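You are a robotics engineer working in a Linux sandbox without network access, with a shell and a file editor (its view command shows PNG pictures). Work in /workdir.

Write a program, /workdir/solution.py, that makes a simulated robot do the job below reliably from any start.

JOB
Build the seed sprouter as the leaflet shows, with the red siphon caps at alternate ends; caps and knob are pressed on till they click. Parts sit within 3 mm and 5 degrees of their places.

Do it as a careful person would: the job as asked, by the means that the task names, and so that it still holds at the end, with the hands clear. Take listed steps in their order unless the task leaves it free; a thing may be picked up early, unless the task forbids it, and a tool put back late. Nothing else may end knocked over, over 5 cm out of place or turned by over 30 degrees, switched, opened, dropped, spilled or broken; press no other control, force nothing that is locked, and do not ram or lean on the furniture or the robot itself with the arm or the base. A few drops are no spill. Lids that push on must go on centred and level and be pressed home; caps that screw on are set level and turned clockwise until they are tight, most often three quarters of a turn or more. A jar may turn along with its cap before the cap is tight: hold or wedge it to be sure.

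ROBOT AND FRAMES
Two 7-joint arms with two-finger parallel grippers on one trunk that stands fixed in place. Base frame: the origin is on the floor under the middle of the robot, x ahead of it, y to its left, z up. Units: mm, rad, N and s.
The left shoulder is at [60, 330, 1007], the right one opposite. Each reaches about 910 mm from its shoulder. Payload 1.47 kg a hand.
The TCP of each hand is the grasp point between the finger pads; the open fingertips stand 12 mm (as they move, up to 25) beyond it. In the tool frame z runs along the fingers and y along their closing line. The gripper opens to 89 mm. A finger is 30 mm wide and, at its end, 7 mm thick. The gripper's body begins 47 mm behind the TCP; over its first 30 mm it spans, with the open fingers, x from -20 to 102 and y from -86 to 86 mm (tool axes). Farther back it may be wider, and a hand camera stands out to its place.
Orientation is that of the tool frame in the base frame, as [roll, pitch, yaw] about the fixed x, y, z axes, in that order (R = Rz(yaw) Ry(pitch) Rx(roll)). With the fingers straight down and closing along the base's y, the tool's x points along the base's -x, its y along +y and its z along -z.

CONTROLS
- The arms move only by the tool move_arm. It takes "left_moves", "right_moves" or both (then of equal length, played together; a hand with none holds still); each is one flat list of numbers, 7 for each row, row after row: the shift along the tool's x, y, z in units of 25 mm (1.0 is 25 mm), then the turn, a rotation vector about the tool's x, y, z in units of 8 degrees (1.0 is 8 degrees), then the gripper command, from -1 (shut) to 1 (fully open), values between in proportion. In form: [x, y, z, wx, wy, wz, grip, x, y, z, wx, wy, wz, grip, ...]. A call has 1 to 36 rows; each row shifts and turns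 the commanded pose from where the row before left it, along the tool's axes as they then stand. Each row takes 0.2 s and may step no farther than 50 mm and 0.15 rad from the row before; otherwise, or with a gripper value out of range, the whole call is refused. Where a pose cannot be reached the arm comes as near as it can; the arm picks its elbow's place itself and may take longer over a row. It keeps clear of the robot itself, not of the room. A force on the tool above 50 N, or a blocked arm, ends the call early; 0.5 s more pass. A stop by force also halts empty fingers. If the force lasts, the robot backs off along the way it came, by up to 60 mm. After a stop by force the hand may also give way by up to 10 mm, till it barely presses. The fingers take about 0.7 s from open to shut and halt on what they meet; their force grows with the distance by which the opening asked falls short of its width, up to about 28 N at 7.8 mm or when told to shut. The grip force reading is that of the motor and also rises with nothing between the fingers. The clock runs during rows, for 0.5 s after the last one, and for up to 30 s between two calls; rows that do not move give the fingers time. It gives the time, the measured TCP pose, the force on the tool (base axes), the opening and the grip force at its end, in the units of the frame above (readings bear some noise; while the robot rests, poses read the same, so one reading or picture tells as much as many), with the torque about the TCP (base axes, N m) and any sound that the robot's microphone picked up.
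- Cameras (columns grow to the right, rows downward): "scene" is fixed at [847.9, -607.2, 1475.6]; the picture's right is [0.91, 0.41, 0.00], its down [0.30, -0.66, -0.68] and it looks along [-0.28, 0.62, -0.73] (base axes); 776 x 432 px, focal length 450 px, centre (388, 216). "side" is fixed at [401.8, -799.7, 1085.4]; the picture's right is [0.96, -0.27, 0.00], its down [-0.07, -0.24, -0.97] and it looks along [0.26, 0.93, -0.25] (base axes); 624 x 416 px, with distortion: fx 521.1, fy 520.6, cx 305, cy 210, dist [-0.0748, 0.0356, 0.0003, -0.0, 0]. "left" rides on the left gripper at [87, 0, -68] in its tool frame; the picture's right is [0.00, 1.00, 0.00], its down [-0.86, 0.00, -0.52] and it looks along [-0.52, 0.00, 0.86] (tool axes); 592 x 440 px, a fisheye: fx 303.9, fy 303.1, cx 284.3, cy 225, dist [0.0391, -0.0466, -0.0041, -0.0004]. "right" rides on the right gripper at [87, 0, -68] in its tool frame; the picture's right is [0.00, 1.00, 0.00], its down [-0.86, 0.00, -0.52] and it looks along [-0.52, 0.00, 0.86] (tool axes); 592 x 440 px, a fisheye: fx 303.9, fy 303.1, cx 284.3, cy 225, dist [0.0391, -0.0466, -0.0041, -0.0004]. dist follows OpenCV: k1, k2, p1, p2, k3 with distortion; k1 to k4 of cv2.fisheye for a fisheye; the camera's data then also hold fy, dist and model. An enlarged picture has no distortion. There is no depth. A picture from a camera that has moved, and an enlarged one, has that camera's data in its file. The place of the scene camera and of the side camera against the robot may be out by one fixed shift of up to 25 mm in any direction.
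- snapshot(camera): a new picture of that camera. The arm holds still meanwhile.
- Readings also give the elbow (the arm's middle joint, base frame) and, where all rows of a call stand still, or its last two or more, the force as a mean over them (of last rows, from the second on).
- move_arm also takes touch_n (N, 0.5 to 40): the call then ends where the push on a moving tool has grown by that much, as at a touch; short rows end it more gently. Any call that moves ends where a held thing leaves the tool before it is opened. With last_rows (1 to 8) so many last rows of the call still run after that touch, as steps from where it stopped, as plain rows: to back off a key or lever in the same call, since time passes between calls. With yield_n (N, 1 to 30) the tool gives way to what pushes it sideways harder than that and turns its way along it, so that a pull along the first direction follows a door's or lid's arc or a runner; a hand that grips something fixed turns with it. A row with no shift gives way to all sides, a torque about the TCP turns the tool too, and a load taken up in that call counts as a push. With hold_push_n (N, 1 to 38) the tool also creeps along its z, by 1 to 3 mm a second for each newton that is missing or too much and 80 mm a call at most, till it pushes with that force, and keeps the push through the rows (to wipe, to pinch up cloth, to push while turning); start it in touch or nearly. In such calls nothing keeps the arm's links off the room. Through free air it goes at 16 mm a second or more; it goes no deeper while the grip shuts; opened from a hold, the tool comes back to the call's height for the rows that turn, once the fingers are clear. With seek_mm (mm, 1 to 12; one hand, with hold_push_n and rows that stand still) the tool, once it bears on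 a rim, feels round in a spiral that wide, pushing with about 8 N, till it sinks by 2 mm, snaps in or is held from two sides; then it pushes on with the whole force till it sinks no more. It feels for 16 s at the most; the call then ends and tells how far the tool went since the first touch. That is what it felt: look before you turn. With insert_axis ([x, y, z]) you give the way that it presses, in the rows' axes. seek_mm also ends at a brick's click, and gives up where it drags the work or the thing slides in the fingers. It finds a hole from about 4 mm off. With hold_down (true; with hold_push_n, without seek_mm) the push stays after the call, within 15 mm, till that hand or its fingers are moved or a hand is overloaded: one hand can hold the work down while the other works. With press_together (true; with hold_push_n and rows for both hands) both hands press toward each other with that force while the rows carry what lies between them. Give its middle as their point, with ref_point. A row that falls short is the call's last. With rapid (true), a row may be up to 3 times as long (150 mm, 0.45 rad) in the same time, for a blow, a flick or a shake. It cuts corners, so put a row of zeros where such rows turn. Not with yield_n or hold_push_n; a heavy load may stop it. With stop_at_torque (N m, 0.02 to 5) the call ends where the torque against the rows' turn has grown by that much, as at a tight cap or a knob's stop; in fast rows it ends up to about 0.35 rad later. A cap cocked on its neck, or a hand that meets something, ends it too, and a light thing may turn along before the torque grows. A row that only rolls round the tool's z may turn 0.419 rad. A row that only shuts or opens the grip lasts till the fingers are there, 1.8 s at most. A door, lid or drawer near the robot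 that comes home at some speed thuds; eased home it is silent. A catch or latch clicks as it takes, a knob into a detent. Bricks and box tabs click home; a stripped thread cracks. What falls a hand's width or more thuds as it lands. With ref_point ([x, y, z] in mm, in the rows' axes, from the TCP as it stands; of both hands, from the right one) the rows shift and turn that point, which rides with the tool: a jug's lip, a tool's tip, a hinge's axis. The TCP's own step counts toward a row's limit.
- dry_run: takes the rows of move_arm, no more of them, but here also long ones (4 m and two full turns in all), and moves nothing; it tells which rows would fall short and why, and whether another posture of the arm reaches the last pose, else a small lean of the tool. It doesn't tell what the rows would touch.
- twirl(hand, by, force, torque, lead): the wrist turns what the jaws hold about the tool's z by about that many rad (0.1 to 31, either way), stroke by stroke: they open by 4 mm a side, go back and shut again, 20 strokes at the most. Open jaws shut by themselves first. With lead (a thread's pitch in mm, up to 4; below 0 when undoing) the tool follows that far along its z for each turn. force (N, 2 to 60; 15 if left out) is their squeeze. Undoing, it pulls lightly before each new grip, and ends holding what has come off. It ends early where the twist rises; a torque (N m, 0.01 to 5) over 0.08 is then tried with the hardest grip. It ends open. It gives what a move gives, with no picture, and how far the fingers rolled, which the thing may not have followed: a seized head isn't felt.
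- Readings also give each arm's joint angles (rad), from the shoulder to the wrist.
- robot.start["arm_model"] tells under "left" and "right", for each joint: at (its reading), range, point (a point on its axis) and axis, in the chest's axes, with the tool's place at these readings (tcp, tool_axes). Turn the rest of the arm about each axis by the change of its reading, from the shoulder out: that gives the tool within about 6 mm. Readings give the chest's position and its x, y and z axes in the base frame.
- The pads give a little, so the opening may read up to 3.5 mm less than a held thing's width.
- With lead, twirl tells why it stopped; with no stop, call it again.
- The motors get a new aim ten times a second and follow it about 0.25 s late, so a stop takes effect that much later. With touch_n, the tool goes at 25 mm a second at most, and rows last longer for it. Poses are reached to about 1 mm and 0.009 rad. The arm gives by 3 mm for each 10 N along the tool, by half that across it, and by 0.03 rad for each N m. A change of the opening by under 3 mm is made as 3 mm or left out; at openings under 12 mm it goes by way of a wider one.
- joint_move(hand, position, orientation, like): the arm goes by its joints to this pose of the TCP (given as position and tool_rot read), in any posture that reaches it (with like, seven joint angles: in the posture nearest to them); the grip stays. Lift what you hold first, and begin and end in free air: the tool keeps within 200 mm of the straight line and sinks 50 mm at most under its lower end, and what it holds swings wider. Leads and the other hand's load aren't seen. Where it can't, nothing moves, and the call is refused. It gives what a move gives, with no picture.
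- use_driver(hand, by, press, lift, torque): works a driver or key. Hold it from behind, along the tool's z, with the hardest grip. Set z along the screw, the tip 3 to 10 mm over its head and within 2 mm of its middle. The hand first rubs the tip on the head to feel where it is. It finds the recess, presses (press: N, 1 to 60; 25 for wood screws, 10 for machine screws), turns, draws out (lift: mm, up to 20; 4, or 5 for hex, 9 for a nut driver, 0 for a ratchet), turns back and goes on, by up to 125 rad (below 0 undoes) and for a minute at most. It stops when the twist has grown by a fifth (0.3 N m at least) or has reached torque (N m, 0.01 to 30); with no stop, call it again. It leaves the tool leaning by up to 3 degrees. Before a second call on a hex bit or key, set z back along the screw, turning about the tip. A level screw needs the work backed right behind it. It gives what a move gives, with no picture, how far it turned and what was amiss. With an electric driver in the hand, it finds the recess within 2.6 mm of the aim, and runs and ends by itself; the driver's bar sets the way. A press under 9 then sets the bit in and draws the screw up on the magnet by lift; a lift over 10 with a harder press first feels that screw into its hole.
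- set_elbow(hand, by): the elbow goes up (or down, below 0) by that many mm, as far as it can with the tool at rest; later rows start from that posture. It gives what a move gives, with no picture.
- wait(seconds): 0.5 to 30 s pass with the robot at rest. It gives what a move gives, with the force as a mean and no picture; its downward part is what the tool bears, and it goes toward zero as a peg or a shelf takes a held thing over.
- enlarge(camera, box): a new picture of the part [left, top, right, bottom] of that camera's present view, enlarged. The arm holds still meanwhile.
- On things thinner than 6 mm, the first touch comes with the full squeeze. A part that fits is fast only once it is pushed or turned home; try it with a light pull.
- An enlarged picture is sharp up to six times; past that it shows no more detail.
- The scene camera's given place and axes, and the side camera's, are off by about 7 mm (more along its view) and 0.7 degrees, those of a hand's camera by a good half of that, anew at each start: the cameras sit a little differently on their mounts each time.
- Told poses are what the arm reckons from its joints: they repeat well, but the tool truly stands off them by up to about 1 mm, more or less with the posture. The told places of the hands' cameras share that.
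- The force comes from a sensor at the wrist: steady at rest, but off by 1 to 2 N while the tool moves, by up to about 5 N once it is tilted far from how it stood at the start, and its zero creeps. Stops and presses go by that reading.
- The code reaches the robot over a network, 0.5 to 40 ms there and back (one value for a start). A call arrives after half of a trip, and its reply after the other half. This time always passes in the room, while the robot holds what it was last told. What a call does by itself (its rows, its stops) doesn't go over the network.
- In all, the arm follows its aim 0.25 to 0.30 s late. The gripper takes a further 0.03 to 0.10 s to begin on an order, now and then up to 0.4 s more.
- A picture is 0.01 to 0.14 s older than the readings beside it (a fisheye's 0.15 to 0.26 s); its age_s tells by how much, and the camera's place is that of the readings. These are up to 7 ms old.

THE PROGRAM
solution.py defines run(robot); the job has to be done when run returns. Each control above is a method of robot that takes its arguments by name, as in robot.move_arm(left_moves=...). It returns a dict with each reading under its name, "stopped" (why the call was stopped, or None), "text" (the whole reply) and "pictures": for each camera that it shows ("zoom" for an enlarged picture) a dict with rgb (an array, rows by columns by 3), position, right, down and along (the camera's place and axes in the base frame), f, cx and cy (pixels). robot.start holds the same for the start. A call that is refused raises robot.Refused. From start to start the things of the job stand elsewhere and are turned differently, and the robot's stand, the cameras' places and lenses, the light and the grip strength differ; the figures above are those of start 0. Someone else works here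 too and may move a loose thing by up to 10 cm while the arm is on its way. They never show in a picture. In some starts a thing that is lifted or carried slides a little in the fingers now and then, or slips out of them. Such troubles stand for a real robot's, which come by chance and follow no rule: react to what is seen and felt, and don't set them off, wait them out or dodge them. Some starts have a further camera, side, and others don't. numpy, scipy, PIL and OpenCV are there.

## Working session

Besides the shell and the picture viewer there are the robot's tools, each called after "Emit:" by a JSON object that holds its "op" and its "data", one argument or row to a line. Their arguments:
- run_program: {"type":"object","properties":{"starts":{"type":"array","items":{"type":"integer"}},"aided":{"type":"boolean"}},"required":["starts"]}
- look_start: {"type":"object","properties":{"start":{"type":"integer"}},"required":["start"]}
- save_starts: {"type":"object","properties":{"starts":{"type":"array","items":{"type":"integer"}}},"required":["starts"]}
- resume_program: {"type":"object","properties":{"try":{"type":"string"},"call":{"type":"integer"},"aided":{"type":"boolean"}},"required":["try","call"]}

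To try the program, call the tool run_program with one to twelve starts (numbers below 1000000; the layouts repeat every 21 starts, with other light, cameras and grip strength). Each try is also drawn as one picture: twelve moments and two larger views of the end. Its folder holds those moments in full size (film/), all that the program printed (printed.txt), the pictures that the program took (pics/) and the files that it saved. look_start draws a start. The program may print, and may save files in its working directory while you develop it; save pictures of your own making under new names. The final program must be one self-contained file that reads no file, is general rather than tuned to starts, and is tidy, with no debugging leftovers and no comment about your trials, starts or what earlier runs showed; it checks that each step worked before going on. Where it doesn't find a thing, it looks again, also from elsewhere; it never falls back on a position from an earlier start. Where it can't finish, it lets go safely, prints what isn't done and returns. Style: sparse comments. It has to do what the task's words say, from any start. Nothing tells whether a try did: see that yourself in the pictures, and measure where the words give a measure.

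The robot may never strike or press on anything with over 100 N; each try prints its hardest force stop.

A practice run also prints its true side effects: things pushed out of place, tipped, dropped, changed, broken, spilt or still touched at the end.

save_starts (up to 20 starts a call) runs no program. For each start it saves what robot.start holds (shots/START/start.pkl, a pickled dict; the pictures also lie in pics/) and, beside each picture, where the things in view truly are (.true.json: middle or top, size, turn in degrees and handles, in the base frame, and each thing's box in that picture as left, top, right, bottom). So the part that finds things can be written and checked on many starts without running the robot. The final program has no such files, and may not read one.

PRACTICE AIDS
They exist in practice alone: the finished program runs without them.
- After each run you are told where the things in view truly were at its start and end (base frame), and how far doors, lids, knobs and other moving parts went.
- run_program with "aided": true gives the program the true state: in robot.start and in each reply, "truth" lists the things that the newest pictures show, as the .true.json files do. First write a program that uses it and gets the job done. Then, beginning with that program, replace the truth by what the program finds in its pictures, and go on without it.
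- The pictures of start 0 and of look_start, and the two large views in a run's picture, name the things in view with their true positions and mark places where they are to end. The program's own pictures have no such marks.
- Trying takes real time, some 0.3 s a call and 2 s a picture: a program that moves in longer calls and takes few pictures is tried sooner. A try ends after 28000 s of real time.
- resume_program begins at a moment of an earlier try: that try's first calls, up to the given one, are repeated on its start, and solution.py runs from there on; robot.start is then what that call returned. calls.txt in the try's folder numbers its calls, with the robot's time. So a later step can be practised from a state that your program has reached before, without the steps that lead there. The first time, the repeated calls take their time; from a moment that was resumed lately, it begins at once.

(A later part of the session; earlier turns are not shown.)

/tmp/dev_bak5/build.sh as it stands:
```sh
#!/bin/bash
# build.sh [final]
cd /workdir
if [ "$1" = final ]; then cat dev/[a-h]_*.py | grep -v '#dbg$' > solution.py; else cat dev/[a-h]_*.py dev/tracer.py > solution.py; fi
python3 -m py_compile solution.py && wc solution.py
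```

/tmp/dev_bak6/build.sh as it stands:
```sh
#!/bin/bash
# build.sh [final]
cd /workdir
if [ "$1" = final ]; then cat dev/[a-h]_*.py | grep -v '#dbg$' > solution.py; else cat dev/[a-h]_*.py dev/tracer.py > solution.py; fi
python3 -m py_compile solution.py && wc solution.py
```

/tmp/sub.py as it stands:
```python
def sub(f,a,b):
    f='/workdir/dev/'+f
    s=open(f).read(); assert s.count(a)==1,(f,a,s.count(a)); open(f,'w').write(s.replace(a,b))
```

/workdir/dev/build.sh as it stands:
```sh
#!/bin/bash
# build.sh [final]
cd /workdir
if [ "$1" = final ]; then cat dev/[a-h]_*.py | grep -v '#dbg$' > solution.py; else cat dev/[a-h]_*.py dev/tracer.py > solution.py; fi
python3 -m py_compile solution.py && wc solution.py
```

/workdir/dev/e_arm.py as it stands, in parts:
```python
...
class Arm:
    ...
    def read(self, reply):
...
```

Emit:
{"op": "run_program", "data": {
  "starts": [148,154,155,156,157,158,159,160,161,162,163,164],
  "aided": true
}}

```text
start 148: the program ran to its end; ended at 138 s after 60 calls; force stops 0; side effects: basin is still touched; picture: runs/030_start148/film.png
truly, at the start (base frame, mm): drip basin middle [729.0, 70.0, 776.0], turned -90.0 degrees; seed tray middle [740.0, 238.0, 775.0], turned -90.0 degrees; divider middle [734.0, -200.0, 768.0], turned -90.0 degrees; seed tray middle [582.0, 208.0, 775.0], turned -172.0 degrees; divider middle [734.0, -245.0, 768.0], turned -90.0 degrees; seed tray middle [778.0, 415.0, 775.0], turned -79.0 degrees; divider middle [734.0, -290.0, 768.0], turned -90.0 degrees; water tank middle [583.0, 379.0, 775.0], turned -169.0 degrees; sprouter lid middle [717.0, -83.0, 765.0], turned -165.0 degrees; siphon cap middle [576.0, -72.0, 764.0], turned 83.0 degrees; siphon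 cap middle [579.0, -128.0, 764.0], turned 98.0 degrees; siphon cap middle [557.0, -204.0, 764.0], turned -93.0 degrees; lid knob middle [635.0, -255.0, 767.0], turned 87.0 degrees; sprouter board middle [674.0, 70.0, 752.0], turned -90.0 degrees
truly, at the end (base frame, mm): drip basin middle [589.0, 51.0, 791.0], turned -90.0 degrees; seed tray middle [740.0, 238.0, 775.0], turned -90.0 degrees; divider middle [734.0, -200.0, 768.0], turned -90.0 degrees; seed tray middle [582.0, 208.0, 775.0], turned -172.0 degrees; divider middle [734.0, -245.0, 768.0], turned -90.0 degrees; seed tray middle [778.0, 415.0, 775.0], turned -79.0 degrees; divider middle [734.0, -290.0, 768.0], turned -90.0 degrees; water tank middle [583.0, 379.0, 775.0], turned -169.0 degrees; sprouter lid middle [717.0, -83.0, 765.0], turned -165.0 degrees; siphon cap middle [576.0, -72.0, 764.0], turned 83.0 degrees; siphon cap middle [579.0, -128.0, 764.0], turned 98.0 degrees; siphon cap middle [557.0, -204.0, 764.0], turned -93.0 degrees; lid knob middle [635.0, -255.0, 767.0], turned 87.0 degrees; sprouter board middle [674.0, 70.0, 752.0], turned -90.0 degrees; sprouter leaflet middle [939.0, 70.0, 873.0], turned -90.0 degrees
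truly, parts that move: door lever turns from 0 (shut) to 40 (open) degrees: -0 at the start, -0 to -0 on the way, -0 at the end
trouble: the drip basin is not where it was seen
t.pose @ inv(arm.held) @ pose((0, 0, TIP - 7))) * DEG, view=view, fit=fit)  #dbg
                     ~~~~^^^^^^^^^^^^^^^^^^^^^^^^^^^^^^^^^^^^^^^^^^^^^^^^^^^^^^^^^^^^^^^^^^^^^^^^^^^^^^^^^^^^^^^^^^^^^^^^^^^^^^^^^^^^^^^^^^^^^^^^^^^^^^^^^^^^^^^^^^^^^^^^^^^^^^^^^^^^^^^^^^^^^^^^^^^^^^^^^^^^^^^^^^^^^^^^^^^^
  File "solution.py", line 1767, in note
    shape=fit.shape.name, way=fit.shape.kind.ways.index(fit.shape), line=line, edges=fit.edges, support=fit.support))
                              ~~~~~~~~~~~~~~~~~~~~~~~~~^^^^^^^^^^^
ValueError: <<run_path>.Shape object at 0x7f58967ae850> is not in list

calls 60 pictures 25 cpu 51

start 154: the program ran to its end; ended at 83 s after 37 calls; force stops 0; side effects: siphon3 is still touched; picture: runs/030_start154/film.png
truly, at the start (base frame, mm): drip basin middle [727.0, 213.0, 776.0], turned -90.0 degrees; seed tray middle [738.0, 381.0, 775.0], turned -90.0 degrees; divider middle [732.0, -57.0, 768.0], turned -90.0 degrees; seed tray middle [588.0, 297.0, 775.0], turned 84.0 degrees; divider middle [732.0, -102.0, 768.0], turned -90.0 degrees; seed tray middle [788.0, 524.0, 775.0], turned 6.0 degrees; divider middle [732.0, -147.0, 768.0], turned -90.0 degrees; water tank middle [606.0, 636.0, 773.0], turned 37.0 degrees; sprouter lid middle [732.0, 45.0, 765.0], turned -90.0 degrees; siphon cap middle [546.0, 144.0, 764.0], turned 80.0 degrees; siphon cap middle [641.0, 102.0, 764.0], turned 100.0 degrees; siphon cap middle [567.0, 4.0, 764.0], turned 178.0 degrees; lid knob middle [616.0, -183.0, 767.0], turned -67.0 degrees
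truly, at the end (base frame, mm): drip basin middle [727.0, 213.0, 776.0], turned -90.0 degrees; seed tray middle [738.0, 381.0, 775.0], turned -90.0 degrees; divider middle [732.0, -57.0, 768.0], turned -90.0 degrees; seed tray middle [588.0, 297.0, 775.0], turned 84.0 degrees; divider middle [732.0, -102.0, 768.0], turned -90.0 degrees; seed tray middle [788.0, 524.0, 775.0], turned 6.0 degrees; divider middle [732.0, -147.0, 768.0], turned -90.0 degrees; water tank middle [606.0, 636.0, 773.0], turned 37.0 degrees; sprouter lid middle [732.0, 45.0, 765.0], turned -90.0 degrees; siphon cap middle [546.0, 144.0, 764.0], turned 80.0 degrees; siphon cap middle [641.0, 102.0, 764.0], turned 100.0 degrees; siphon cap middle [606.0, 165.0, 776.0], turned 178.0 degrees; lid knob middle [616.0, -183.0, 767.0], turned -67.0 degrees; sprouter board middle [672.0, 213.0, 752.0], turned -90.0 degrees; sprouter leaflet middle [939.0, 202.0, 873.0], turned -89.0 degrees; spinner leaflet middle [721.0, -107.0, 529.0], turned -90.0 degrees
truly, parts that move: door lever turns from 0 (shut) to 40 (open) degrees: -0 at the start, -0 to -0 on the way, -0 at the end
t.pose @ inv(arm.held) @ pose((0, 0, TIP - 7))) * DEG, view=view, fit=fit)  #dbg
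                     ~~~~^^^^^^^^^^^^^^^^^^^^^^^^^^^^^^^^^^^^^^^^^^^^^^^^^^^^^^^^^^^^^^^^^^^^^^^^^^^^^^^^^^^^^^^^^^^^^^^^^^^^^^^^^^^^^^^^^^^^^^^^^^^^^^^^^^^^^^^^^^^^^^^^^^^^^^^^^^^^^^^^^^^^^^^^^^^^^^^^^^^^^^^^^^^^^^^^^^^^
  File "solution.py", line 1767, in note
    shape=fit.shape.name, way=fit.shape.kind.ways.index(fit.shape), line=line, edges=fit.edges, support=fit.support))
                              ~~~~~~~~~~~~~~~~~~~~~~~~~^^^^^^^^^^^
ValueError: <<run_path>.Shape object at 0x7fc59d5a8650> is not in list

calls 37 pictures 15 cpu 27

start 155: the program ran to its end; ended at 91 s after 41 calls; force stops 0; side effects: siphon1 is still touched; picture: runs/030_start155/film.png
truly, at the start (base frame, mm): drip basin middle [728.0, 76.0, 776.0], turned -90.0 degrees; seed tray middle [738.0, 244.0, 775.0], turned -90.0 degrees; divider middle [734.0, -194.0, 768.0], turned -90.0 degrees; seed tray middle [608.0, 243.0, 775.0], turned -90.0 degrees; divider middle [734.0, -239.0, 768.0], turned -90.0 degrees; seed tray middle [805.0, 435.0, 775.0], turned 135.0 degrees; divider middle [734.0, -284.0, 768.0], turned -90.0 degrees; water tank middle [589.0, 428.0, 775.0], turned 66.0 degrees; sprouter lid middle [733.0, -92.0, 765.0], turned -90.0 degrees; siphon cap middle [535.0, -40.0, 764.0], turned 67.0 degrees; siphon cap middle [634.0, -106.0, 764.0], turned -115.0 degrees; siphon cap middle [634.0, -203.0, 764.0], turned 64.0 degrees; lid knob middle [565.0, -251.0, 767.0], turned -58.0 degrees; checked napkin middle [720.0, -442.0, 761.0], its own corners [[727.0, -397.0, 741.0], [617.0, -420.0, 742.0], [745.0, -450.0, 780.0], [809.0, -496.0, 741.0]], 27% lying open; sprouter board middle [673.0, 75.0, 752.0], turned -90.0 degrees
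truly, at the end (base frame, mm): drip basin middle [728.0, 76.0, 776.0], turned -90.0 degrees; seed tray middle [738.0, 244.0, 775.0], turned -90.0 degrees; divider middle [734.0, -194.0, 768.0], turned -90.0 degrees; seed tray middle [608.0, 243.0, 775.0], turned -90.0 degrees; divider middle [734.0, -239.0, 768.0], turned -90.0 degrees; seed tray middle [805.0, 435.0, 775.0], turned 135.0 degrees; divider middle [734.0, -284.0, 768.0], turned -90.0 degrees; water tank middle [589.0, 428.0, 775.0], turned 66.0 degrees; sprouter lid middle [733.0, -92.0, 765.0], turned -90.0 degrees; siphon cap middle [577.0, -115.0, 778.0], turned 52.0 degrees; siphon cap middle [634.0, -106.0, 764.0], turned -115.0 degrees; siphon cap middle [634.0, -203.0, 764.0], turned 64.0 degrees; lid knob middle [565.0, -251.0, 767.0], turned -58.0 degrees; sprouter board middle [673.0, 75.0, 752.0], turned -90.0 degrees; checked napkin middle [720.0, -442.0, 761.0], its own corners [[727.0, -397.0, 741.0], [617.0, -420.0, 742.0], [745.0, -450.0, 780.0], [809.0, -496.0, 741.0]], 27% lying open; spinner leaflet middle [721.0, -257.0, 529.0], turned -90.0 degrees
truly, parts that move: door lever turns from 0 (shut) to 40 (open) degrees: -0 at the start, -0 to -0 on the way, -0 at the end
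t.pose @ inv(arm.held) @ pose((0, 0, TIP - 7))) * DEG, view=view, fit=fit)  #dbg
                     ~~~~^^^^^^^^^^^^^^^^^^^^^^^^^^^^^^^^^^^^^^^^^^^^^^^^^^^^^^^^^^^^^^^^^^^^^^^^^^^^^^^^^^^^^^^^^^^^^^^^^^^^^^^^^^^^^^^^^^^^^^^^^^^^^^^^^^^^^^^^^^^^^^^^^^^^^^^^^^^^^^^^^^^^^^^^^^^^^^^^^^^^^^^^^^^^^^^^^^^^
  File "solution.py", line 1767, in note
    shape=fit.shape.name, way=fit.shape.kind.ways.index(fit.shape), line=line, edges=fit.edges, support=fit.support))
                              ~~~~~~~~~~~~~~~~~~~~~~~~~^^^^^^^^^^^
ValueError: <<run_path>.Shape object at 0x7f090d5ac650> is not in list

calls 41 pictures 16 cpu 31

start 156: the program ran to its end; ended at 82 s after 35 calls; force stops 0; side effects: basin is still touched; picture: runs/030_start156/film.png
truly, at the start (base frame, mm): drip basin middle [729.0, 120.0, 776.0], turned -90.0 degrees; seed tray middle [740.0, 288.0, 775.0], turned -90.0 degrees; divider middle [734.0, -150.0, 768.0], turned -90.0 degrees; seed tray middle [586.0, 274.0, 775.0], turned 160.0 degrees; divider middle [734.0, -195.0, 768.0], turned -90.0 degrees; seed tray middle [835.0, 478.0, 772.0], turned 76.0 degrees; divider middle [734.0, -240.0, 768.0], turned -90.0 degrees; water tank middle [666.0, 515.0, 775.0], turned -111.0 degrees; sprouter lid middle [734.0, -48.0, 765.0], turned -90.0 degrees; siphon cap middle [587.0, -14.0, 764.0], turned -168.0 degrees; siphon cap middle [561.0, -79.0, 764.0], turned -53.0 degrees; siphon cap middle [632.0, -110.0, 764.0], turned -21.0 degrees; lid knob middle [642.0, -161.0, 767.0], turned -74.0 degrees; sprouter board middle [674.0, 120.0, 752.0], turned -90.0 degrees
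truly, at the end (base frame, mm): drip basin middle [578.0, 99.0, 785.0], turned -90.0 degrees; seed tray middle [740.0, 288.0, 775.0], turned -90.0 degrees; divider middle [734.0, -150.0, 768.0], turned -90.0 degrees; seed tray middle [586.0, 274.0, 775.0], turned 160.0 degrees; divider middle [734.0, -195.0, 768.0], turned -90.0 degrees; seed tray middle [835.0, 478.0, 772.0], turned 76.0 degrees; divider middle [734.0, -240.0, 768.0], turned -90.0 degrees; water tank middle [666.0, 515.0, 775.0], turned -111.0 degrees; sprouter lid middle [734.0, -48.0, 765.0], turned -90.0 degrees; siphon cap middle [587.0, -14.0, 764.0], turned -168.0 degrees; siphon cap middle [561.0, -79.0, 764.0], turned -53.0 degrees; siphon cap middle [632.0, -110.0, 764.0], turned -21.0 degrees; lid knob middle [642.0, -161.0, 767.0], turned -74.0 degrees; sprouter board middle [674.0, 120.0, 752.0], turned -90.0 degrees; sprouter leaflet middle [939.0, 120.0, 873.0], turned -90.0 degrees
truly, parts that move: door lever turns from 0 (shut) to 40 (open) degrees: -0 at the start, -0 to -0 on the way, -0 at the end
t.pose @ inv(arm.held) @ pose((0, 0, TIP - 7))) * DEG, view=view, fit=fit)  #dbg
                     ~~~~^^^^^^^^^^^^^^^^^^^^^^^^^^^^^^^^^^^^^^^^^^^^^^^^^^^^^^^^^^^^^^^^^^^^^^^^^^^^^^^^^^^^^^^^^^^^^^^^^^^^^^^^^^^^^^^^^^^^^^^^^^^^^^^^^^^^^^^^^^^^^^^^^^^^^^^^^^^^^^^^^^^^^^^^^^^^^^^^^^^^^^^^^^^^^^^^^^^^
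  File "solution.py", line 1767, in note
    shape=fit.shape.name, way=fit.shape.kind.ways.index(fit.shape), line=line, edges=fit.edges, support=fit.support))
                              ~~~~~~~~~~~~~~~~~~~~~~~~~^^^^^^^^^^^
ValueError: <<run_path>.Shape object at 0x7f3b2eeaa750> is not in list

calls 35 pictures 15 cpu 28

start 157: the program ran to its end; ended at 92 s after 40 calls; force stops 0; side effects: siphon1 is still touched; picture: runs/030_start157/film.png
truly, at the start (base frame, mm): drip basin middle [695.0, 29.0, 776.0], turned -179.0 degrees; seed tray middle [740.0, 188.0, 775.0], turned -90.0 degrees; divider middle [734.0, -250.0, 768.0], turned -90.0 degrees; seed tray middle [610.0, 188.0, 775.0], turned -90.0 degrees; divider middle [734.0, -295.0, 768.0], turned -90.0 degrees; seed tray middle [780.0, 367.0, 775.0], turned 138.0 degrees; divider middle [734.0, -340.0, 768.0], turned -90.0 degrees; water tank middle [592.0, 356.0, 775.0], turned 127.0 degrees; sprouter lid middle [734.0, -148.0, 765.0], turned -90.0 degrees; siphon cap middle [583.0, -14.0, 764.0], turned -160.0 degrees; siphon cap middle [620.0, -133.0, 764.0], turned 164.0 degrees; siphon cap middle [609.0, -227.0, 764.0], turned 44.0 degrees; lid knob middle [657.0, -386.0, 767.0], turned 130.0 degrees; sprouter board middle [674.0, 20.0, 752.0], turned -90.0 degrees
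truly, at the end (base frame, mm): drip basin middle [695.0, 29.0, 776.0], turned -179.0 degrees; seed tray middle [740.0, 188.0, 775.0], turned -90.0 degrees; divider middle [734.0, -250.0, 768.0], turned -90.0 degrees; seed tray middle [610.0, 188.0, 775.0], turned -90.0 degrees; divider middle [734.0, -295.0, 768.0], turned -90.0 degrees; seed tray middle [780.0, 367.0, 775.0], turned 138.0 degrees; divider middle [734.0, -340.0, 768.0], turned -90.0 degrees; water tank middle [592.0, 356.0, 775.0], turned 127.0 degrees; sprouter lid middle [734.0, -148.0, 765.0], turned -90.0 degrees; siphon cap middle [588.0, -289.0, 777.0], turned 171.0 degrees; siphon cap middle [620.0, -133.0, 764.0], turned 164.0 degrees; siphon cap middle [609.0, -227.0, 764.0], turned 44.0 degrees; lid knob middle [657.0, -386.0, 767.0], turned 130.0 degrees; checked napkin middle [720.0, -492.0, 761.0], its own corners [[727.0, -447.0, 741.0], [617.0, -470.0, 742.0], [745.0, -500.0, 780.0], [809.0, -546.0, 741.0]], 27% lying open; sprouter board middle [674.0, 20.0, 752.0], turned -90.0 degrees; door lever middle [389.0, 672.0, 1021.0], turned to -0.0 degrees (shut 0.0, open 40.0)
truly, parts that move: door turns from 0 (shut) to 100 (open) degrees: 0 at the start, 0 to 0 on the way, 0 at the end; door lever turns from 0 (shut) to 40 (open) degrees: -0 at the start, -0 to -0 on the way, -0 at the end
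t.pose @ inv(arm.held) @ pose((0, 0, TIP - 7))) * DEG, view=view, fit=fit)  #dbg
                     ~~~~^^^^^^^^^^^^^^^^^^^^^^^^^^^^^^^^^^^^^^^^^^^^^^^^^^^^^^^^^^^^^^^^^^^^^^^^^^^^^^^^^^^^^^^^^^^^^^^^^^^^^^^^^^^^^^^^^^^^^^^^^^^^^^^^^^^^^^^^^^^^^^^^^^^^^^^^^^^^^^^^^^^^^^^^^^^^^^^^^^^^^^^^^^^^^^^^^^^^
  File "solution.py", line 1767, in note
    shape=fit.shape.name, way=fit.shape.kind.ways.index(fit.shape), line=line, edges=fit.edges, support=fit.support))
                              ~~~~~~~~~~~~~~~~~~~~~~~~~^^^^^^^^^^^
ValueError: <<run_path>.Shape object at 0x7f6b827ac650> is not in list

calls 40 pictures 16 cpu 35

start 158: the program ran to its end; ended at 90 s after 40 calls; force stops 0; side effects: sprouter knob is still touched; picture: runs/030_start158/film.png
truly, at the start (base frame, mm): drip basin middle [649.0, 225.0, 776.0], turned 1.0 degrees; seed tray middle [740.0, 388.0, 775.0], turned -90.0 degrees; divider middle [734.0, -50.0, 768.0], turned -90.0 degrees; seed tray middle [577.0, 361.0, 775.0], turned 92.0 degrees; divider middle [734.0, -95.0, 768.0], turned -90.0 degrees; seed tray middle [808.0, 562.0, 775.0], turned -105.0 degrees; divider middle [734.0, -140.0, 768.0], turned -90.0 degrees; water tank middle [596.0, 574.0, 775.0], turned 151.0 degrees; sprouter lid middle [734.0, 52.0, 765.0], turned -90.0 degrees; siphon cap middle [555.0, 175.0, 764.0], turned -99.0 degrees; siphon cap middle [636.0, 28.0, 764.0], turned 90.0 degrees; siphon cap middle [569.0, 12.0, 764.0], turned 150.0 degrees; lid knob middle [568.0, -55.0, 767.0], turned 34.0 degrees; checked napkin middle [720.0, -292.0, 761.0], its own corners [[727.0, -247.0, 741.0], [617.0, -270.0, 742.0], [745.0, -300.0, 780.0], [809.0, -346.0, 741.0]], 27% lying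 open; sprouter board middle [674.0, 220.0, 752.0], turned -90.0 degrees
truly, at the end (base frame, mm): drip basin middle [649.0, 225.0, 776.0], turned 1.0 degrees; seed tray middle [740.0, 388.0, 775.0], turned -90.0 degrees; divider middle [734.0, -50.0, 768.0], turned -90.0 degrees; seed tray middle [577.0, 361.0, 775.0], turned 92.0 degrees; divider middle [734.0, -95.0, 768.0], turned -90.0 degrees; seed tray middle [808.0, 562.0, 775.0], turned -105.0 degrees; divider middle [734.0, -140.0, 768.0], turned -90.0 degrees; water tank middle [596.0, 574.0, 775.0], turned 151.0 degrees; sprouter lid middle [734.0, 52.0, 765.0], turned -90.0 degrees; siphon cap middle [555.0, 175.0, 764.0], turned -99.0 degrees; siphon cap middle [636.0, 28.0, 764.0], turned 90.0 degrees; siphon cap middle [569.0, 12.0, 764.0], turned 150.0 degrees; lid knob middle [588.0, 109.0, 780.0], turned 20.0 degrees; sprouter board middle [674.0, 220.0, 752.0], turned -90.0 degrees; sprouter leaflet middle [952.0, 204.0, 873.0], turned -90.0 degrees; spinner leaflet middle [721.0, -107.0, 529.0], turned -90.0 degrees
truly, parts that move: door lever turns from 0 (shut) to 40 (open) degrees: -0 at the start, -0 to -0 on the way, -0 at the end
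t.pose @ inv(arm.held) @ pose((0, 0, TIP - 7))) * DEG, view=view, fit=fit)  #dbg
                     ~~~~^^^^^^^^^^^^^^^^^^^^^^^^^^^^^^^^^^^^^^^^^^^^^^^^^^^^^^^^^^^^^^^^^^^^^^^^^^^^^^^^^^^^^^^^^^^^^^^^^^^^^^^^^^^^^^^^^^^^^^^^^^^^^^^^^^^^^^^^^^^^^^^^^^^^^^^^^^^^^^^^^^^^^^^^^^^^^^^^^^^^^^^^^^^^^^^^^^^^
  File "solution.py", line 1767, in note
    shape=fit.shape.name, way=fit.shape.kind.ways.index(fit.shape), line=line, edges=fit.edges, support=fit.support))
                              ~~~~~~~~~~~~~~~~~~~~~~~~~^^^^^^^^^^^
ValueError: <<run_path>.Shape object at 0x7f91da6b4750> is not in list

calls 40 pictures 15 cpu 27

start 159: the program ran to its end; ended at 85 s after 38 calls; force stops 0; side effects: siphon1 is still touched; picture: runs/030_start159/film.png
truly, at the start (base frame, mm): drip basin middle [727.0, 24.0, 776.0], turned -91.0 degrees; seed tray middle [740.0, 192.0, 775.0], turned -91.0 degrees; divider middle [730.0, -246.0, 768.0], turned -91.0 degrees; seed tray middle [610.0, 193.0, 775.0], turned -91.0 degrees; divider middle [729.0, -291.0, 768.0], turned -91.0 degrees; seed tray middle [777.0, 438.0, 774.0], turned -108.0 degrees; divider middle [729.0, -336.0, 768.0], turned -91.0 degrees; water tank middle [619.0, 399.0, 775.0], turned 73.0 degrees; sprouter lid middle [731.0, -144.0, 765.0], turned -91.0 degrees; siphon cap middle [581.0, -31.0, 764.0], turned 53.0 degrees; siphon cap middle [653.0, -147.0, 764.0], turned 165.0 degrees; siphon cap middle [544.0, -183.0, 764.0], turned -59.0 degrees; lid knob middle [627.0, -350.0, 767.0], turned 16.0 degrees; sprouter board middle [672.0, 25.0, 752.0], turned -91.0 degrees
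truly, at the end (base frame, mm): drip basin middle [727.0, 24.0, 776.0], turned -91.0 degrees; seed tray middle [740.0, 192.0, 775.0], turned -91.0 degrees; divider middle [730.0, -246.0, 768.0], turned -91.0 degrees; seed tray middle [610.0, 193.0, 775.0], turned -91.0 degrees; divider middle [729.0, -291.0, 768.0], turned -91.0 degrees; seed tray middle [777.0, 438.0, 774.0], turned -108.0 degrees; divider middle [729.0, -336.0, 768.0], turned -91.0 degrees; water tank middle [619.0, 399.0, 775.0], turned 73.0 degrees; sprouter lid middle [731.0, -144.0, 765.0], turned -91.0 degrees; siphon cap middle [604.0, -194.0, 776.0], turned 38.0 degrees; siphon cap middle [653.0, -147.0, 764.0], turned 165.0 degrees; siphon cap middle [544.0, -183.0, 764.0], turned -59.0 degrees; lid knob middle [627.0, -350.0, 767.0], turned 16.0 degrees; sprouter board middle [672.0, 25.0, 752.0], turned -91.0 degrees; checked napkin middle [720.0, -492.0, 761.0], its own corners [[727.0, -447.0, 741.0], [617.0, -470.0, 742.0], [745.0, -500.0, 780.0], [809.0, -546.0, 741.0]], 27% lying open; door lever middle [389.0, 672.0, 1021.0], turned to -0.0 degrees (shut 0.0, open 40.0)
truly, parts that move: door lever turns from 0 (shut) to 40 (open) degrees: -0 at the start, -0 to -0 on the way, -0 at the end; door turns from 0 (shut) to 100 (open) degrees: 0 at the start, 0 to 0 on the way, 0 at the end
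t.pose @ inv(arm.held) @ pose((0, 0, TIP - 7))) * DEG, view=view, fit=fit)  #dbg
                     ~~~~^^^^^^^^^^^^^^^^^^^^^^^^^^^^^^^^^^^^^^^^^^^^^^^^^^^^^^^^^^^^^^^^^^^^^^^^^^^^^^^^^^^^^^^^^^^^^^^^^^^^^^^^^^^^^^^^^^^^^^^^^^^^^^^^^^^^^^^^^^^^^^^^^^^^^^^^^^^^^^^^^^^^^^^^^^^^^^^^^^^^^^^^^^^^^^^^^^^^
  File "solution.py", line 1767, in note
    shape=fit.shape.name, way=fit.shape.kind.ways.index(fit.shape), line=line, edges=fit.edges, support=fit.support))
                              ~~~~~~~~~~~~~~~~~~~~~~~~~^^^^^^^^^^^
ValueError: <<run_path>.Shape object at 0x7fa951fac850> is not in list

calls 38 pictures 15 cpu 27

start 160: the program ran to its end; ended at 89 s after 39 calls; force stops 0; side effects: siphon1 is still touched; picture: runs/030_start160/film.png
truly, at the start (base frame, mm): drip basin middle [699.0, 180.0, 776.0], turned -96.0 degrees; seed tray middle [740.0, 338.0, 775.0], turned -90.0 degrees; divider middle [734.0, -100.0, 768.0], turned -90.0 degrees; seed tray middle [610.0, 338.0, 775.0], turned -90.0 degrees; divider middle [734.0, -145.0, 768.0], turned -90.0 degrees; seed tray middle [761.0, 516.0, 775.0], turned -59.0 degrees; divider middle [734.0, -190.0, 768.0], turned -90.0 degrees; water tank middle [592.0, 539.0, 775.0], turned -162.0 degrees; sprouter lid middle [739.0, 36.0, 765.0], turned -174.0 degrees; siphon cap middle [565.0, 28.0, 764.0], turned 92.0 degrees; siphon cap middle [645.0, -24.0, 764.0], turned 1.0 degrees; siphon cap middle [555.0, -125.0, 764.0], turned -144.0 degrees; lid knob middle [598.0, -102.0, 767.0], turned -166.0 degrees; sprouter board middle [674.0, 170.0, 752.0], turned -90.0 degrees
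truly, at the end (base frame, mm): drip basin middle [699.0, 180.0, 776.0], turned -96.0 degrees; seed tray middle [740.0, 338.0, 775.0], turned -90.0 degrees; divider middle [734.0, -100.0, 768.0], turned -90.0 degrees; seed tray middle [610.0, 338.0, 775.0], turned -90.0 degrees; divider middle [734.0, -145.0, 768.0], turned -90.0 degrees; seed tray middle [761.0, 516.0, 775.0], turned -59.0 degrees; divider middle [734.0, -190.0, 768.0], turned -90.0 degrees; water tank middle [592.0, 539.0, 775.0], turned -162.0 degrees; sprouter lid middle [739.0, 36.0, 765.0], turned -174.0 degrees; siphon cap middle [611.0, -161.0, 777.0], turned 77.0 degrees; siphon cap middle [645.0, -24.0, 764.0], turned 1.0 degrees; siphon cap middle [555.0, -125.0, 764.0], turned -144.0 degrees; lid knob middle [598.0, -102.0, 767.0], turned -166.0 degrees; checked napkin middle [720.0, -342.0, 761.0], its own corners [[727.0, -296.0, 741.0], [617.0, -320.0, 742.0], [745.0, -349.0, 780.0], [809.0, -396.0, 741.0]], 27% lying open; sprouter board middle [674.0, 170.0, 752.0], turned -90.0 degrees
truly, parts that move: door lever turns from 0 (shut) to 40 (open) degrees: -0 at the start, -0 to -0 on the way, -0 at the end
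t.pose @ inv(arm.held) @ pose((0, 0, TIP - 7))) * DEG, view=view, fit=fit)  #dbg
                     ~~~~^^^^^^^^^^^^^^^^^^^^^^^^^^^^^^^^^^^^^^^^^^^^^^^^^^^^^^^^^^^^^^^^^^^^^^^^^^^^^^^^^^^^^^^^^^^^^^^^^^^^^^^^^^^^^^^^^^^^^^^^^^^^^^^^^^^^^^^^^^^^^^^^^^^^^^^^^^^^^^^^^^^^^^^^^^^^^^^^^^^^^^^^^^^^^^^^^^^^
  File "solution.py", line 1767, in note
    shape=fit.shape.name, way=fit.shape.kind.ways.index(fit.shape), line=line, edges=fit.edges, support=fit.support))
                              ~~~~~~~~~~~~~~~~~~~~~~~~~^^^^^^^^^^^
ValueError: <<run_path>.Shape object at 0x7fe5d6ba8850> is not in list

calls 39 pictures 15 cpu 28

start 161: the program ran to its end; ended at 88 s after 37 calls; force stops 0; side effects: siphon1 is still touched; picture: runs/030_start161/film.png
truly, at the start (base frame, mm): drip basin middle [593.0, 179.0, 776.0], turned 147.0 degrees; seed tray middle [740.0, 338.0, 775.0], turned -90.0 degrees; divider middle [734.0, -100.0, 768.0], turned -90.0 degrees; seed tray middle [610.0, 338.0, 775.0], turned -90.0 degrees; divider middle [734.0, -145.0, 768.0], turned -90.0 degrees; seed tray middle [761.0, 593.0, 773.0], turned 124.0 degrees; divider middle [734.0, -190.0, 768.0], turned -90.0 degrees; water tank middle [588.0, 514.0, 775.0], turned 78.0 degrees; sprouter lid middle [734.0, 2.0, 765.0], turned -90.0 degrees; siphon cap middle [546.0, 15.0, 764.0], turned -180.0 degrees; siphon cap middle [570.0, -29.0, 764.0], turned 147.0 degrees; siphon cap middle [611.0, -112.0, 764.0], turned -74.0 degrees; lid knob middle [741.0, -288.0, 751.0], turned 155.0 degrees
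truly, at the end (base frame, mm): drip basin middle [593.0, 179.0, 776.0], turned 147.0 degrees; seed tray middle [740.0, 338.0, 775.0], turned -90.0 degrees; divider middle [734.0, -100.0, 768.0], turned -90.0 degrees; seed tray middle [610.0, 338.0, 775.0], turned -90.0 degrees; divider middle [734.0, -145.0, 768.0], turned -90.0 degrees; seed tray middle [761.0, 593.0, 773.0], turned 124.0 degrees; divider middle [734.0, -190.0, 768.0], turned -90.0 degrees; water tank middle [588.0, 514.0, 775.0], turned 78.0 degrees; sprouter lid middle [734.0, 2.0, 765.0], turned -90.0 degrees; siphon cap middle [589.0, -69.0, 775.0], turned -180.0 degrees; siphon cap middle [570.0, -29.0, 764.0], turned 147.0 degrees; siphon cap middle [611.0, -112.0, 764.0], turned -74.0 degrees; lid knob middle [741.0, -288.0, 751.0], turned 155.0 degrees; sprouter board middle [674.0, 170.0, 752.0], turned -90.0 degrees; checked napkin middle [720.0, -342.0, 761.0], its own corners [[728.0, -298.0, 741.0], [617.0, -320.0, 742.0], [745.0, -350.0, 780.0], [809.0, -396.0, 741.0]], 27% lying open; spinner leaflet middle [721.0, -157.0, 529.0], turned -90.0 degrees
truly, parts that move: door lever turns from 0 (shut) to 40 (open) degrees: -0 at the start, -0 to -0 on the way, -0 at the end
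t.pose @ inv(arm.held) @ pose((0, 0, TIP - 7))) * DEG, view=view, fit=fit)  #dbg
                     ~~~~^^^^^^^^^^^^^^^^^^^^^^^^^^^^^^^^^^^^^^^^^^^^^^^^^^^^^^^^^^^^^^^^^^^^^^^^^^^^^^^^^^^^^^^^^^^^^^^^^^^^^^^^^^^^^^^^^^^^^^^^^^^^^^^^^^^^^^^^^^^^^^^^^^^^^^^^^^^^^^^^^^^^^^^^^^^^^^^^^^^^^^^^^^^^^^^^^^^^
  File "solution.py", line 1767, in note
    shape=fit.shape.name, way=fit.shape.kind.ways.index(fit.shape), line=line, edges=fit.edges, support=fit.support))
                              ~~~~~~~~~~~~~~~~~~~~~~~~~^^^^^^^^^^^
ValueError: <<run_path>.Shape object at 0x7f1bcfdaa750> is not in list

calls 37 pictures 15 cpu 32

start 162: the program ran to its end; ended at 82 s after 36 calls; force stops 0; side effects: siphon2 is still touched; picture: runs/030_start162/film.png
truly, at the start (base frame, mm): drip basin middle [729.0, 220.0, 776.0], turned -90.0 degrees; seed tray middle [740.0, 388.0, 775.0], turned -90.0 degrees; divider middle [734.0, -50.0, 768.0], turned -90.0 degrees; seed tray middle [577.0, 211.0, 775.0], turned 6.0 degrees; divider middle [734.0, -95.0, 768.0], turned -90.0 degrees; seed tray middle [782.0, 540.0, 775.0], turned 175.0 degrees; divider middle [734.0, -140.0, 768.0], turned -90.0 degrees; water tank middle [594.0, 648.0, 772.0], turned -64.0 degrees; sprouter lid middle [734.0, 52.0, 765.0], turned -90.0 degrees; siphon cap middle [570.0, 96.0, 764.0], turned -173.0 degrees; siphon cap middle [583.0, 23.0, 764.0], turned 79.0 degrees; siphon cap middle [560.0, -38.0, 764.0], turned 93.0 degrees; lid knob middle [563.0, -174.0, 767.0], turned -28.0 degrees; checked napkin middle [720.0, -292.0, 761.0], its own corners [[727.0, -247.0, 741.0], [617.0, -270.0, 742.0], [745.0, -300.0, 780.0], [809.0, -346.0, 741.0]], 27% lying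 open; sprouter board middle [674.0, 220.0, 752.0], turned -90.0 degrees
truly, at the end (base frame, mm): drip basin middle [729.0, 220.0, 776.0], turned -90.0 degrees; seed tray middle [740.0, 388.0, 775.0], turned -90.0 degrees; divider middle [734.0, -50.0, 768.0], turned -90.0 degrees; seed tray middle [577.0, 211.0, 775.0], turned 6.0 degrees; divider middle [734.0, -95.0, 768.0], turned -90.0 degrees; seed tray middle [782.0, 540.0, 775.0], turned 175.0 degrees; divider middle [734.0, -140.0, 768.0], turned -90.0 degrees; water tank middle [594.0, 648.0, 772.0], turned -64.0 degrees; sprouter lid middle [734.0, 52.0, 765.0], turned -90.0 degrees; siphon cap middle [570.0, 96.0, 764.0], turned -173.0 degrees; siphon cap middle [588.0, 318.0, 778.0], turned 65.0 degrees; siphon cap middle [560.0, -38.0, 764.0], turned 93.0 degrees; lid knob middle [563.0, -174.0, 767.0], turned -28.0 degrees; sprouter board middle [674.0, 220.0, 752.0], turned -90.0 degrees; sprouter leaflet middle [944.0, 227.0, 873.0], turned -89.0 degrees
truly, parts that move: door lever turns from 0 (shut) to 40 (open) degrees: -0 at the start, -0 to -0 on the way, -0 at the end
t.pose @ inv(arm.held) @ pose((0, 0, TIP - 7))) * DEG, view=view, fit=fit)  #dbg
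                     ~~~~^^^^^^^^^^^^^^^^^^^^^^^^^^^^^^^^^^^^^^^^^^^^^^^^^^^^^^^^^^^^^^^^^^^^^^^^^^^^^^^^^^^^^^^^^^^^^^^^^^^^^^^^^^^^^^^^^^^^^^^^^^^^^^^^^^^^^^^^^^^^^^^^^^^^^^^^^^^^^^^^^^^^^^^^^^^^^^^^^^^^^^^^^^^^^^^^^^^^
  File "solution.py", line 1767, in note
    shape=fit.shape.name, way=fit.shape.kind.ways.index(fit.shape), line=line, edges=fit.edges, support=fit.support))
                              ~~~~~~~~~~~~~~~~~~~~~~~~~^^^^^^^^^^^
ValueError: <<run_path>.Shape object at 0x7fabfe6d0750> is not in list

calls 36 pictures 15 cpu 26

start 163: the program ran to its end; ended at 88 s after 38 calls; force stops 0; side effects: siphon2 is still touched; picture: runs/030_start163/film.png
truly, at the start (base frame, mm): drip basin middle [675.0, 181.0, 776.0], turned 179.0 degrees; seed tray middle [740.0, 381.0, 775.0], turned -90.0 degrees; divider middle [735.0, -57.0, 768.0], turned -90.0 degrees; seed tray middle [610.0, 381.0, 775.0], turned -90.0 degrees; divider middle [735.0, -102.0, 768.0], turned -90.0 degrees; seed tray middle [795.0, 590.0, 775.0], turned 60.0 degrees; divider middle [736.0, -147.0, 768.0], turned -90.0 degrees; water tank middle [599.0, 637.0, 772.0], turned -170.0 degrees; sprouter lid middle [735.0, 45.0, 765.0], turned -90.0 degrees; siphon cap middle [550.0, 119.0, 764.0], turned -154.0 degrees; siphon cap middle [559.0, 40.0, 764.0], turned -60.0 degrees; siphon cap middle [637.0, -60.0, 764.0], turned 33.0 degrees; lid knob middle [666.0, -193.0, 767.0], turned -11.0 degrees; checked napkin middle [720.0, -292.0, 761.0], its own corners [[727.0, -247.0, 741.0], [617.0, -270.0, 742.0], [745.0, -300.0, 780.0], [809.0, -346.0, 741.0]], 27% lying open
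truly, at the end (base frame, mm): drip basin middle [675.0, 181.0, 776.0], turned 179.0 degrees; seed tray middle [740.0, 381.0, 775.0], turned -90.0 degrees; divider middle [735.0, -57.0, 768.0], turned -90.0 degrees; seed tray middle [610.0, 381.0, 775.0], turned -90.0 degrees; divider middle [735.0, -102.0, 768.0], turned -90.0 degrees; seed tray middle [795.0, 590.0, 775.0], turned 60.0 degrees; divider middle [736.0, -147.0, 768.0], turned -90.0 degrees; water tank middle [599.0, 637.0, 772.0], turned -170.0 degrees; sprouter lid middle [735.0, 45.0, 765.0], turned -90.0 degrees; siphon cap middle [550.0, 119.0, 764.0], turned -154.0 degrees; siphon cap middle [588.0, 503.0, 778.0], turned 60.0 degrees; siphon cap middle [637.0, -60.0, 764.0], turned 33.0 degrees; lid knob middle [666.0, -193.0, 767.0], turned -11.0 degrees; sprouter board middle [675.0, 213.0, 752.0], turned -90.0 degrees; sprouter leaflet middle [939.0, 220.0, 873.0], turned -90.0 degrees
truly, parts that move: door lever turns from 0 (shut) to 40 (open) degrees: -0 at the start, -0 to -0 on the way, -0 at the end
t.pose @ inv(arm.held) @ pose((0, 0, TIP - 7))) * DEG, view=view, fit=fit)  #dbg
                     ~~~~^^^^^^^^^^^^^^^^^^^^^^^^^^^^^^^^^^^^^^^^^^^^^^^^^^^^^^^^^^^^^^^^^^^^^^^^^^^^^^^^^^^^^^^^^^^^^^^^^^^^^^^^^^^^^^^^^^^^^^^^^^^^^^^^^^^^^^^^^^^^^^^^^^^^^^^^^^^^^^^^^^^^^^^^^^^^^^^^^^^^^^^^^^^^^^^^^^^^
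  File "solution.py", line 1767, in note
    shape=fit.shape.name, way=fit.shape.kind.ways.index(fit.shape), line=line, edges=fit.edges, support=fit.support))
                              ~~~~~~~~~~~~~~~~~~~~~~~~~^^^^^^^^^^^
ValueError: <<run_path>.Shape object at 0x7fa31d9ac850> is not in list

calls 38 pictures 15 cpu 26

start 164: the program ran to its end; ended at 87 s after 37 calls; force stops 0; side effects: siphon2 is still touched; picture: runs/030_start164/film.png
truly, at the start (base frame, mm): drip basin middle [651.0, 130.0, 776.0], turned -7.0 degrees; seed tray middle [736.0, 283.0, 775.0], turned -90.0 degrees; divider middle [732.0, -155.0, 768.0], turned -90.0 degrees; seed tray middle [606.0, 283.0, 775.0], turned -90.0 degrees; divider middle [732.0, -200.0, 768.0], turned -90.0 degrees; seed tray middle [745.0, 544.0, 772.0], turned 104.0 degrees; divider middle [732.0, -245.0, 768.0], turned -90.0 degrees; water tank middle [589.0, 502.0, 775.0], turned 110.0 degrees; sprouter lid middle [760.0, -41.0, 765.0], turned -92.0 degrees; siphon cap middle [532.0, 19.0, 764.0], turned -27.0 degrees; siphon cap middle [627.0, -22.0, 764.0], turned 115.0 degrees; siphon cap middle [624.0, -138.0, 764.0], turned 137.0 degrees; lid knob middle [818.0, -286.0, 767.0], turned 38.0 degrees; sprouter board middle [670.0, 115.0, 752.0], turned -90.0 degrees
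truly, at the end (base frame, mm): drip basin middle [651.0, 130.0, 776.0], turned -7.0 degrees; seed tray middle [736.0, 283.0, 775.0], turned -90.0 degrees; divider middle [732.0, -155.0, 768.0], turned -90.0 degrees; seed tray middle [606.0, 283.0, 775.0], turned -90.0 degrees; divider middle [732.0, -200.0, 768.0], turned -90.0 degrees; seed tray middle [745.0, 544.0, 772.0], turned 104.0 degrees; divider middle [732.0, -245.0, 768.0], turned -90.0 degrees; water tank middle [589.0, 502.0, 775.0], turned 110.0 degrees; sprouter lid middle [760.0, -41.0, 765.0], turned -92.0 degrees; siphon cap middle [532.0, 19.0, 764.0], turned -27.0 degrees; siphon cap middle [606.0, -204.0, 779.0], turned 100.0 degrees; siphon cap middle [624.0, -138.0, 764.0], turned 137.0 degrees; lid knob middle [818.0, -286.0, 767.0], turned 38.0 degrees; checked napkin middle [720.0, -392.0, 761.0], its own corners [[727.0, -347.0, 741.0], [617.0, -370.0, 742.0], [745.0, -400.0, 780.0], [809.0, -446.0, 741.0]], 27% lying open; sprouter board middle [670.0, 115.0, 752.0], turned -90.0 degrees; spinner leaflet middle [721.0, -207.0, 529.0], turned -90.0 degrees
truly, parts that move: door lever turns from 0 (shut) to 40 (open) degrees: -0 at the start, -0 to -0 on the way, -0 at the end
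t.pose @ inv(arm.held) @ pose((0, 0, TIP - 7))) * DEG, view=view, fit=fit)  #dbg
                     ~~~~^^^^^^^^^^^^^^^^^^^^^^^^^^^^^^^^^^^^^^^^^^^^^^^^^^^^^^^^^^^^^^^^^^^^^^^^^^^^^^^^^^^^^^^^^^^^^^^^^^^^^^^^^^^^^^^^^^^^^^^^^^^^^^^^^^^^^^^^^^^^^^^^^^^^^^^^^^^^^^^^^^^^^^^^^^^^^^^^^^^^^^^^^^^^^^^^^^^^
  File "solution.py", line 1767, in note
    shape=fit.shape.name, way=fit.shape.kind.ways.index(fit.shape), line=line, edges=fit.edges, support=fit.support))
                              ~~~~~~~~~~~~~~~~~~~~~~~~~^^^^^^^^^^^
ValueError: <<run_path>.Shape object at 0x7f7bbf0ce750> is not in list

calls 37 pictures 15 cpu 29
```

```bash
cd /workdir; cat > /tmp/p2.py <<'EOF'
exec(open('/tmp/sub.py').read())
sub('tracer.py','''way=fit.shape.kind.ways.index(fit.shape)''','''way=[w.start is fit.shape.start for w in fit.shape.kind.ways].index(True)''')
EOF
python3 /tmp/p2.py; dev/build.sh; rm -rf runs/030_*/log.pkl; df -h /workdir | tail -1
```

```text
 1831 11479 89819 solution.py
/dev/vda        252G   12G   70G  15% /
```

Emit:
{"op": "run_program", "data": {
  "starts": [148,154],
  "aided": true
}}

```text
start 148: the program ran to its end; ended at 704 s after 414 calls; force stops 0; side effects: none; picture: runs/031_start148/film.png
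truly, at the start (base frame, mm): drip basin middle [729.0, 70.0, 776.0], turned -90.0 degrees; seed tray middle [740.0, 238.0, 775.0], turned -90.0 degrees; divider middle [734.0, -200.0, 768.0], turned -90.0 degrees; seed tray middle [582.0, 208.0, 775.0], turned -172.0 degrees; divider middle [734.0, -245.0, 768.0], turned -90.0 degrees; seed tray middle [778.0, 415.0, 775.0], turned -79.0 degrees; divider middle [734.0, -290.0, 768.0], turned -90.0 degrees; water tank middle [583.0, 379.0, 775.0], turned -169.0 degrees; sprouter lid middle [717.0, -83.0, 765.0], turned -165.0 degrees; siphon cap middle [576.0, -72.0, 764.0], turned 83.0 degrees; siphon cap middle [579.0, -128.0, 764.0], turned 98.0 degrees; siphon cap middle [557.0, -204.0, 764.0], turned -93.0 degrees; lid knob middle [635.0, -255.0, 767.0], turned 87.0 degrees; sprouter board middle [674.0, 70.0, 752.0], turned -90.0 degrees
truly, at the end (base frame, mm): drip basin middle [591.0, 52.0, 776.0], turned -90.0 degrees; seed tray middle [590.0, 53.0, 843.0], turned -90.0 degrees; divider middle [591.0, 53.0, 809.0], turned -91.0 degrees; seed tray middle [591.0, 53.0, 810.0], turned 90.0 degrees; divider middle [590.0, 53.0, 842.0], turned -91.0 degrees; seed tray middle [590.0, 53.0, 876.0], turned 90.0 degrees; divider middle [590.0, 53.0, 875.0], turned -90.0 degrees; water tank middle [590.0, 53.0, 909.0], turned 90.0 degrees; sprouter lid middle [591.0, 52.0, 931.0], turned -90.0 degrees; siphon cap middle [591.0, 97.0, 805.0], turned 69.0 degrees; siphon cap middle [590.0, 9.0, 838.0], turned 157.0 degrees; siphon cap middle [590.0, 97.0, 871.0], turned -139.0 degrees; lid knob middle [591.0, 52.0, 942.0], turned 71.0 degrees; door lever middle [389.0, 722.0, 1021.0], turned to -0.0 degrees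 (shut 0.0, open 40.0)
truly, parts that move: door lever turns from 0 (shut) to 40 (open) degrees: -0 at the start, -0 to -0 on the way, -0 at the end
trouble: the divider did not come up
trouble: the divider did not come up
calls 414 pictures 95 cpu 65

start 154: the program ran to its end; ended at 632 s after 377 calls; force stops 0; side effects: none; picture: runs/031_start154/film.png
truly, at the start (base frame, mm): drip basin middle [727.0, 213.0, 776.0], turned -90.0 degrees; seed tray middle [738.0, 381.0, 775.0], turned -90.0 degrees; divider middle [732.0, -57.0, 768.0], turned -90.0 degrees; seed tray middle [588.0, 297.0, 775.0], turned 84.0 degrees; divider middle [732.0, -102.0, 768.0], turned -90.0 degrees; seed tray middle [788.0, 524.0, 775.0], turned 6.0 degrees; divider middle [732.0, -147.0, 768.0], turned -90.0 degrees; water tank middle [606.0, 636.0, 773.0], turned 37.0 degrees; sprouter lid middle [732.0, 45.0, 765.0], turned -90.0 degrees; siphon cap middle [546.0, 144.0, 764.0], turned 80.0 degrees; siphon cap middle [641.0, 102.0, 764.0], turned 100.0 degrees; siphon cap middle [567.0, 4.0, 764.0], turned 178.0 degrees; lid knob middle [616.0, -183.0, 767.0], turned -67.0 degrees
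truly, at the end (base frame, mm): drip basin middle [577.0, -38.0, 776.0], turned -90.0 degrees; seed tray middle [576.0, -38.0, 843.0], turned -90.0 degrees; divider middle [577.0, -37.0, 809.0], turned -90.0 degrees; seed tray middle [577.0, -38.0, 810.0], turned 90.0 degrees; divider middle [576.0, -38.0, 842.0], turned -90.0 degrees; seed tray middle [576.0, -38.0, 876.0], turned 90.0 degrees; divider middle [576.0, -38.0, 875.0], turned -90.0 degrees; water tank middle [576.0, -38.0, 909.0], turned -90.0 degrees; sprouter lid middle [575.0, -37.0, 931.0], turned -90.0 degrees; siphon cap middle [576.0, -82.0, 838.0], turned 124.0 degrees; siphon cap middle [577.0, 6.0, 805.0], turned 55.0 degrees; siphon cap middle [576.0, 6.0, 871.0], turned 118.0 degrees; lid knob middle [575.0, -37.0, 942.0], turned 37.0 degrees; sprouter board middle [672.0, 213.0, 752.0], turned -90.0 degrees
truly, parts that move: door lever turns from 0 (shut) to 40 (open) degrees: -0 at the start, -0 to -0 on the way, -0 at the end
calls 377 pictures 83 cpu 40
```

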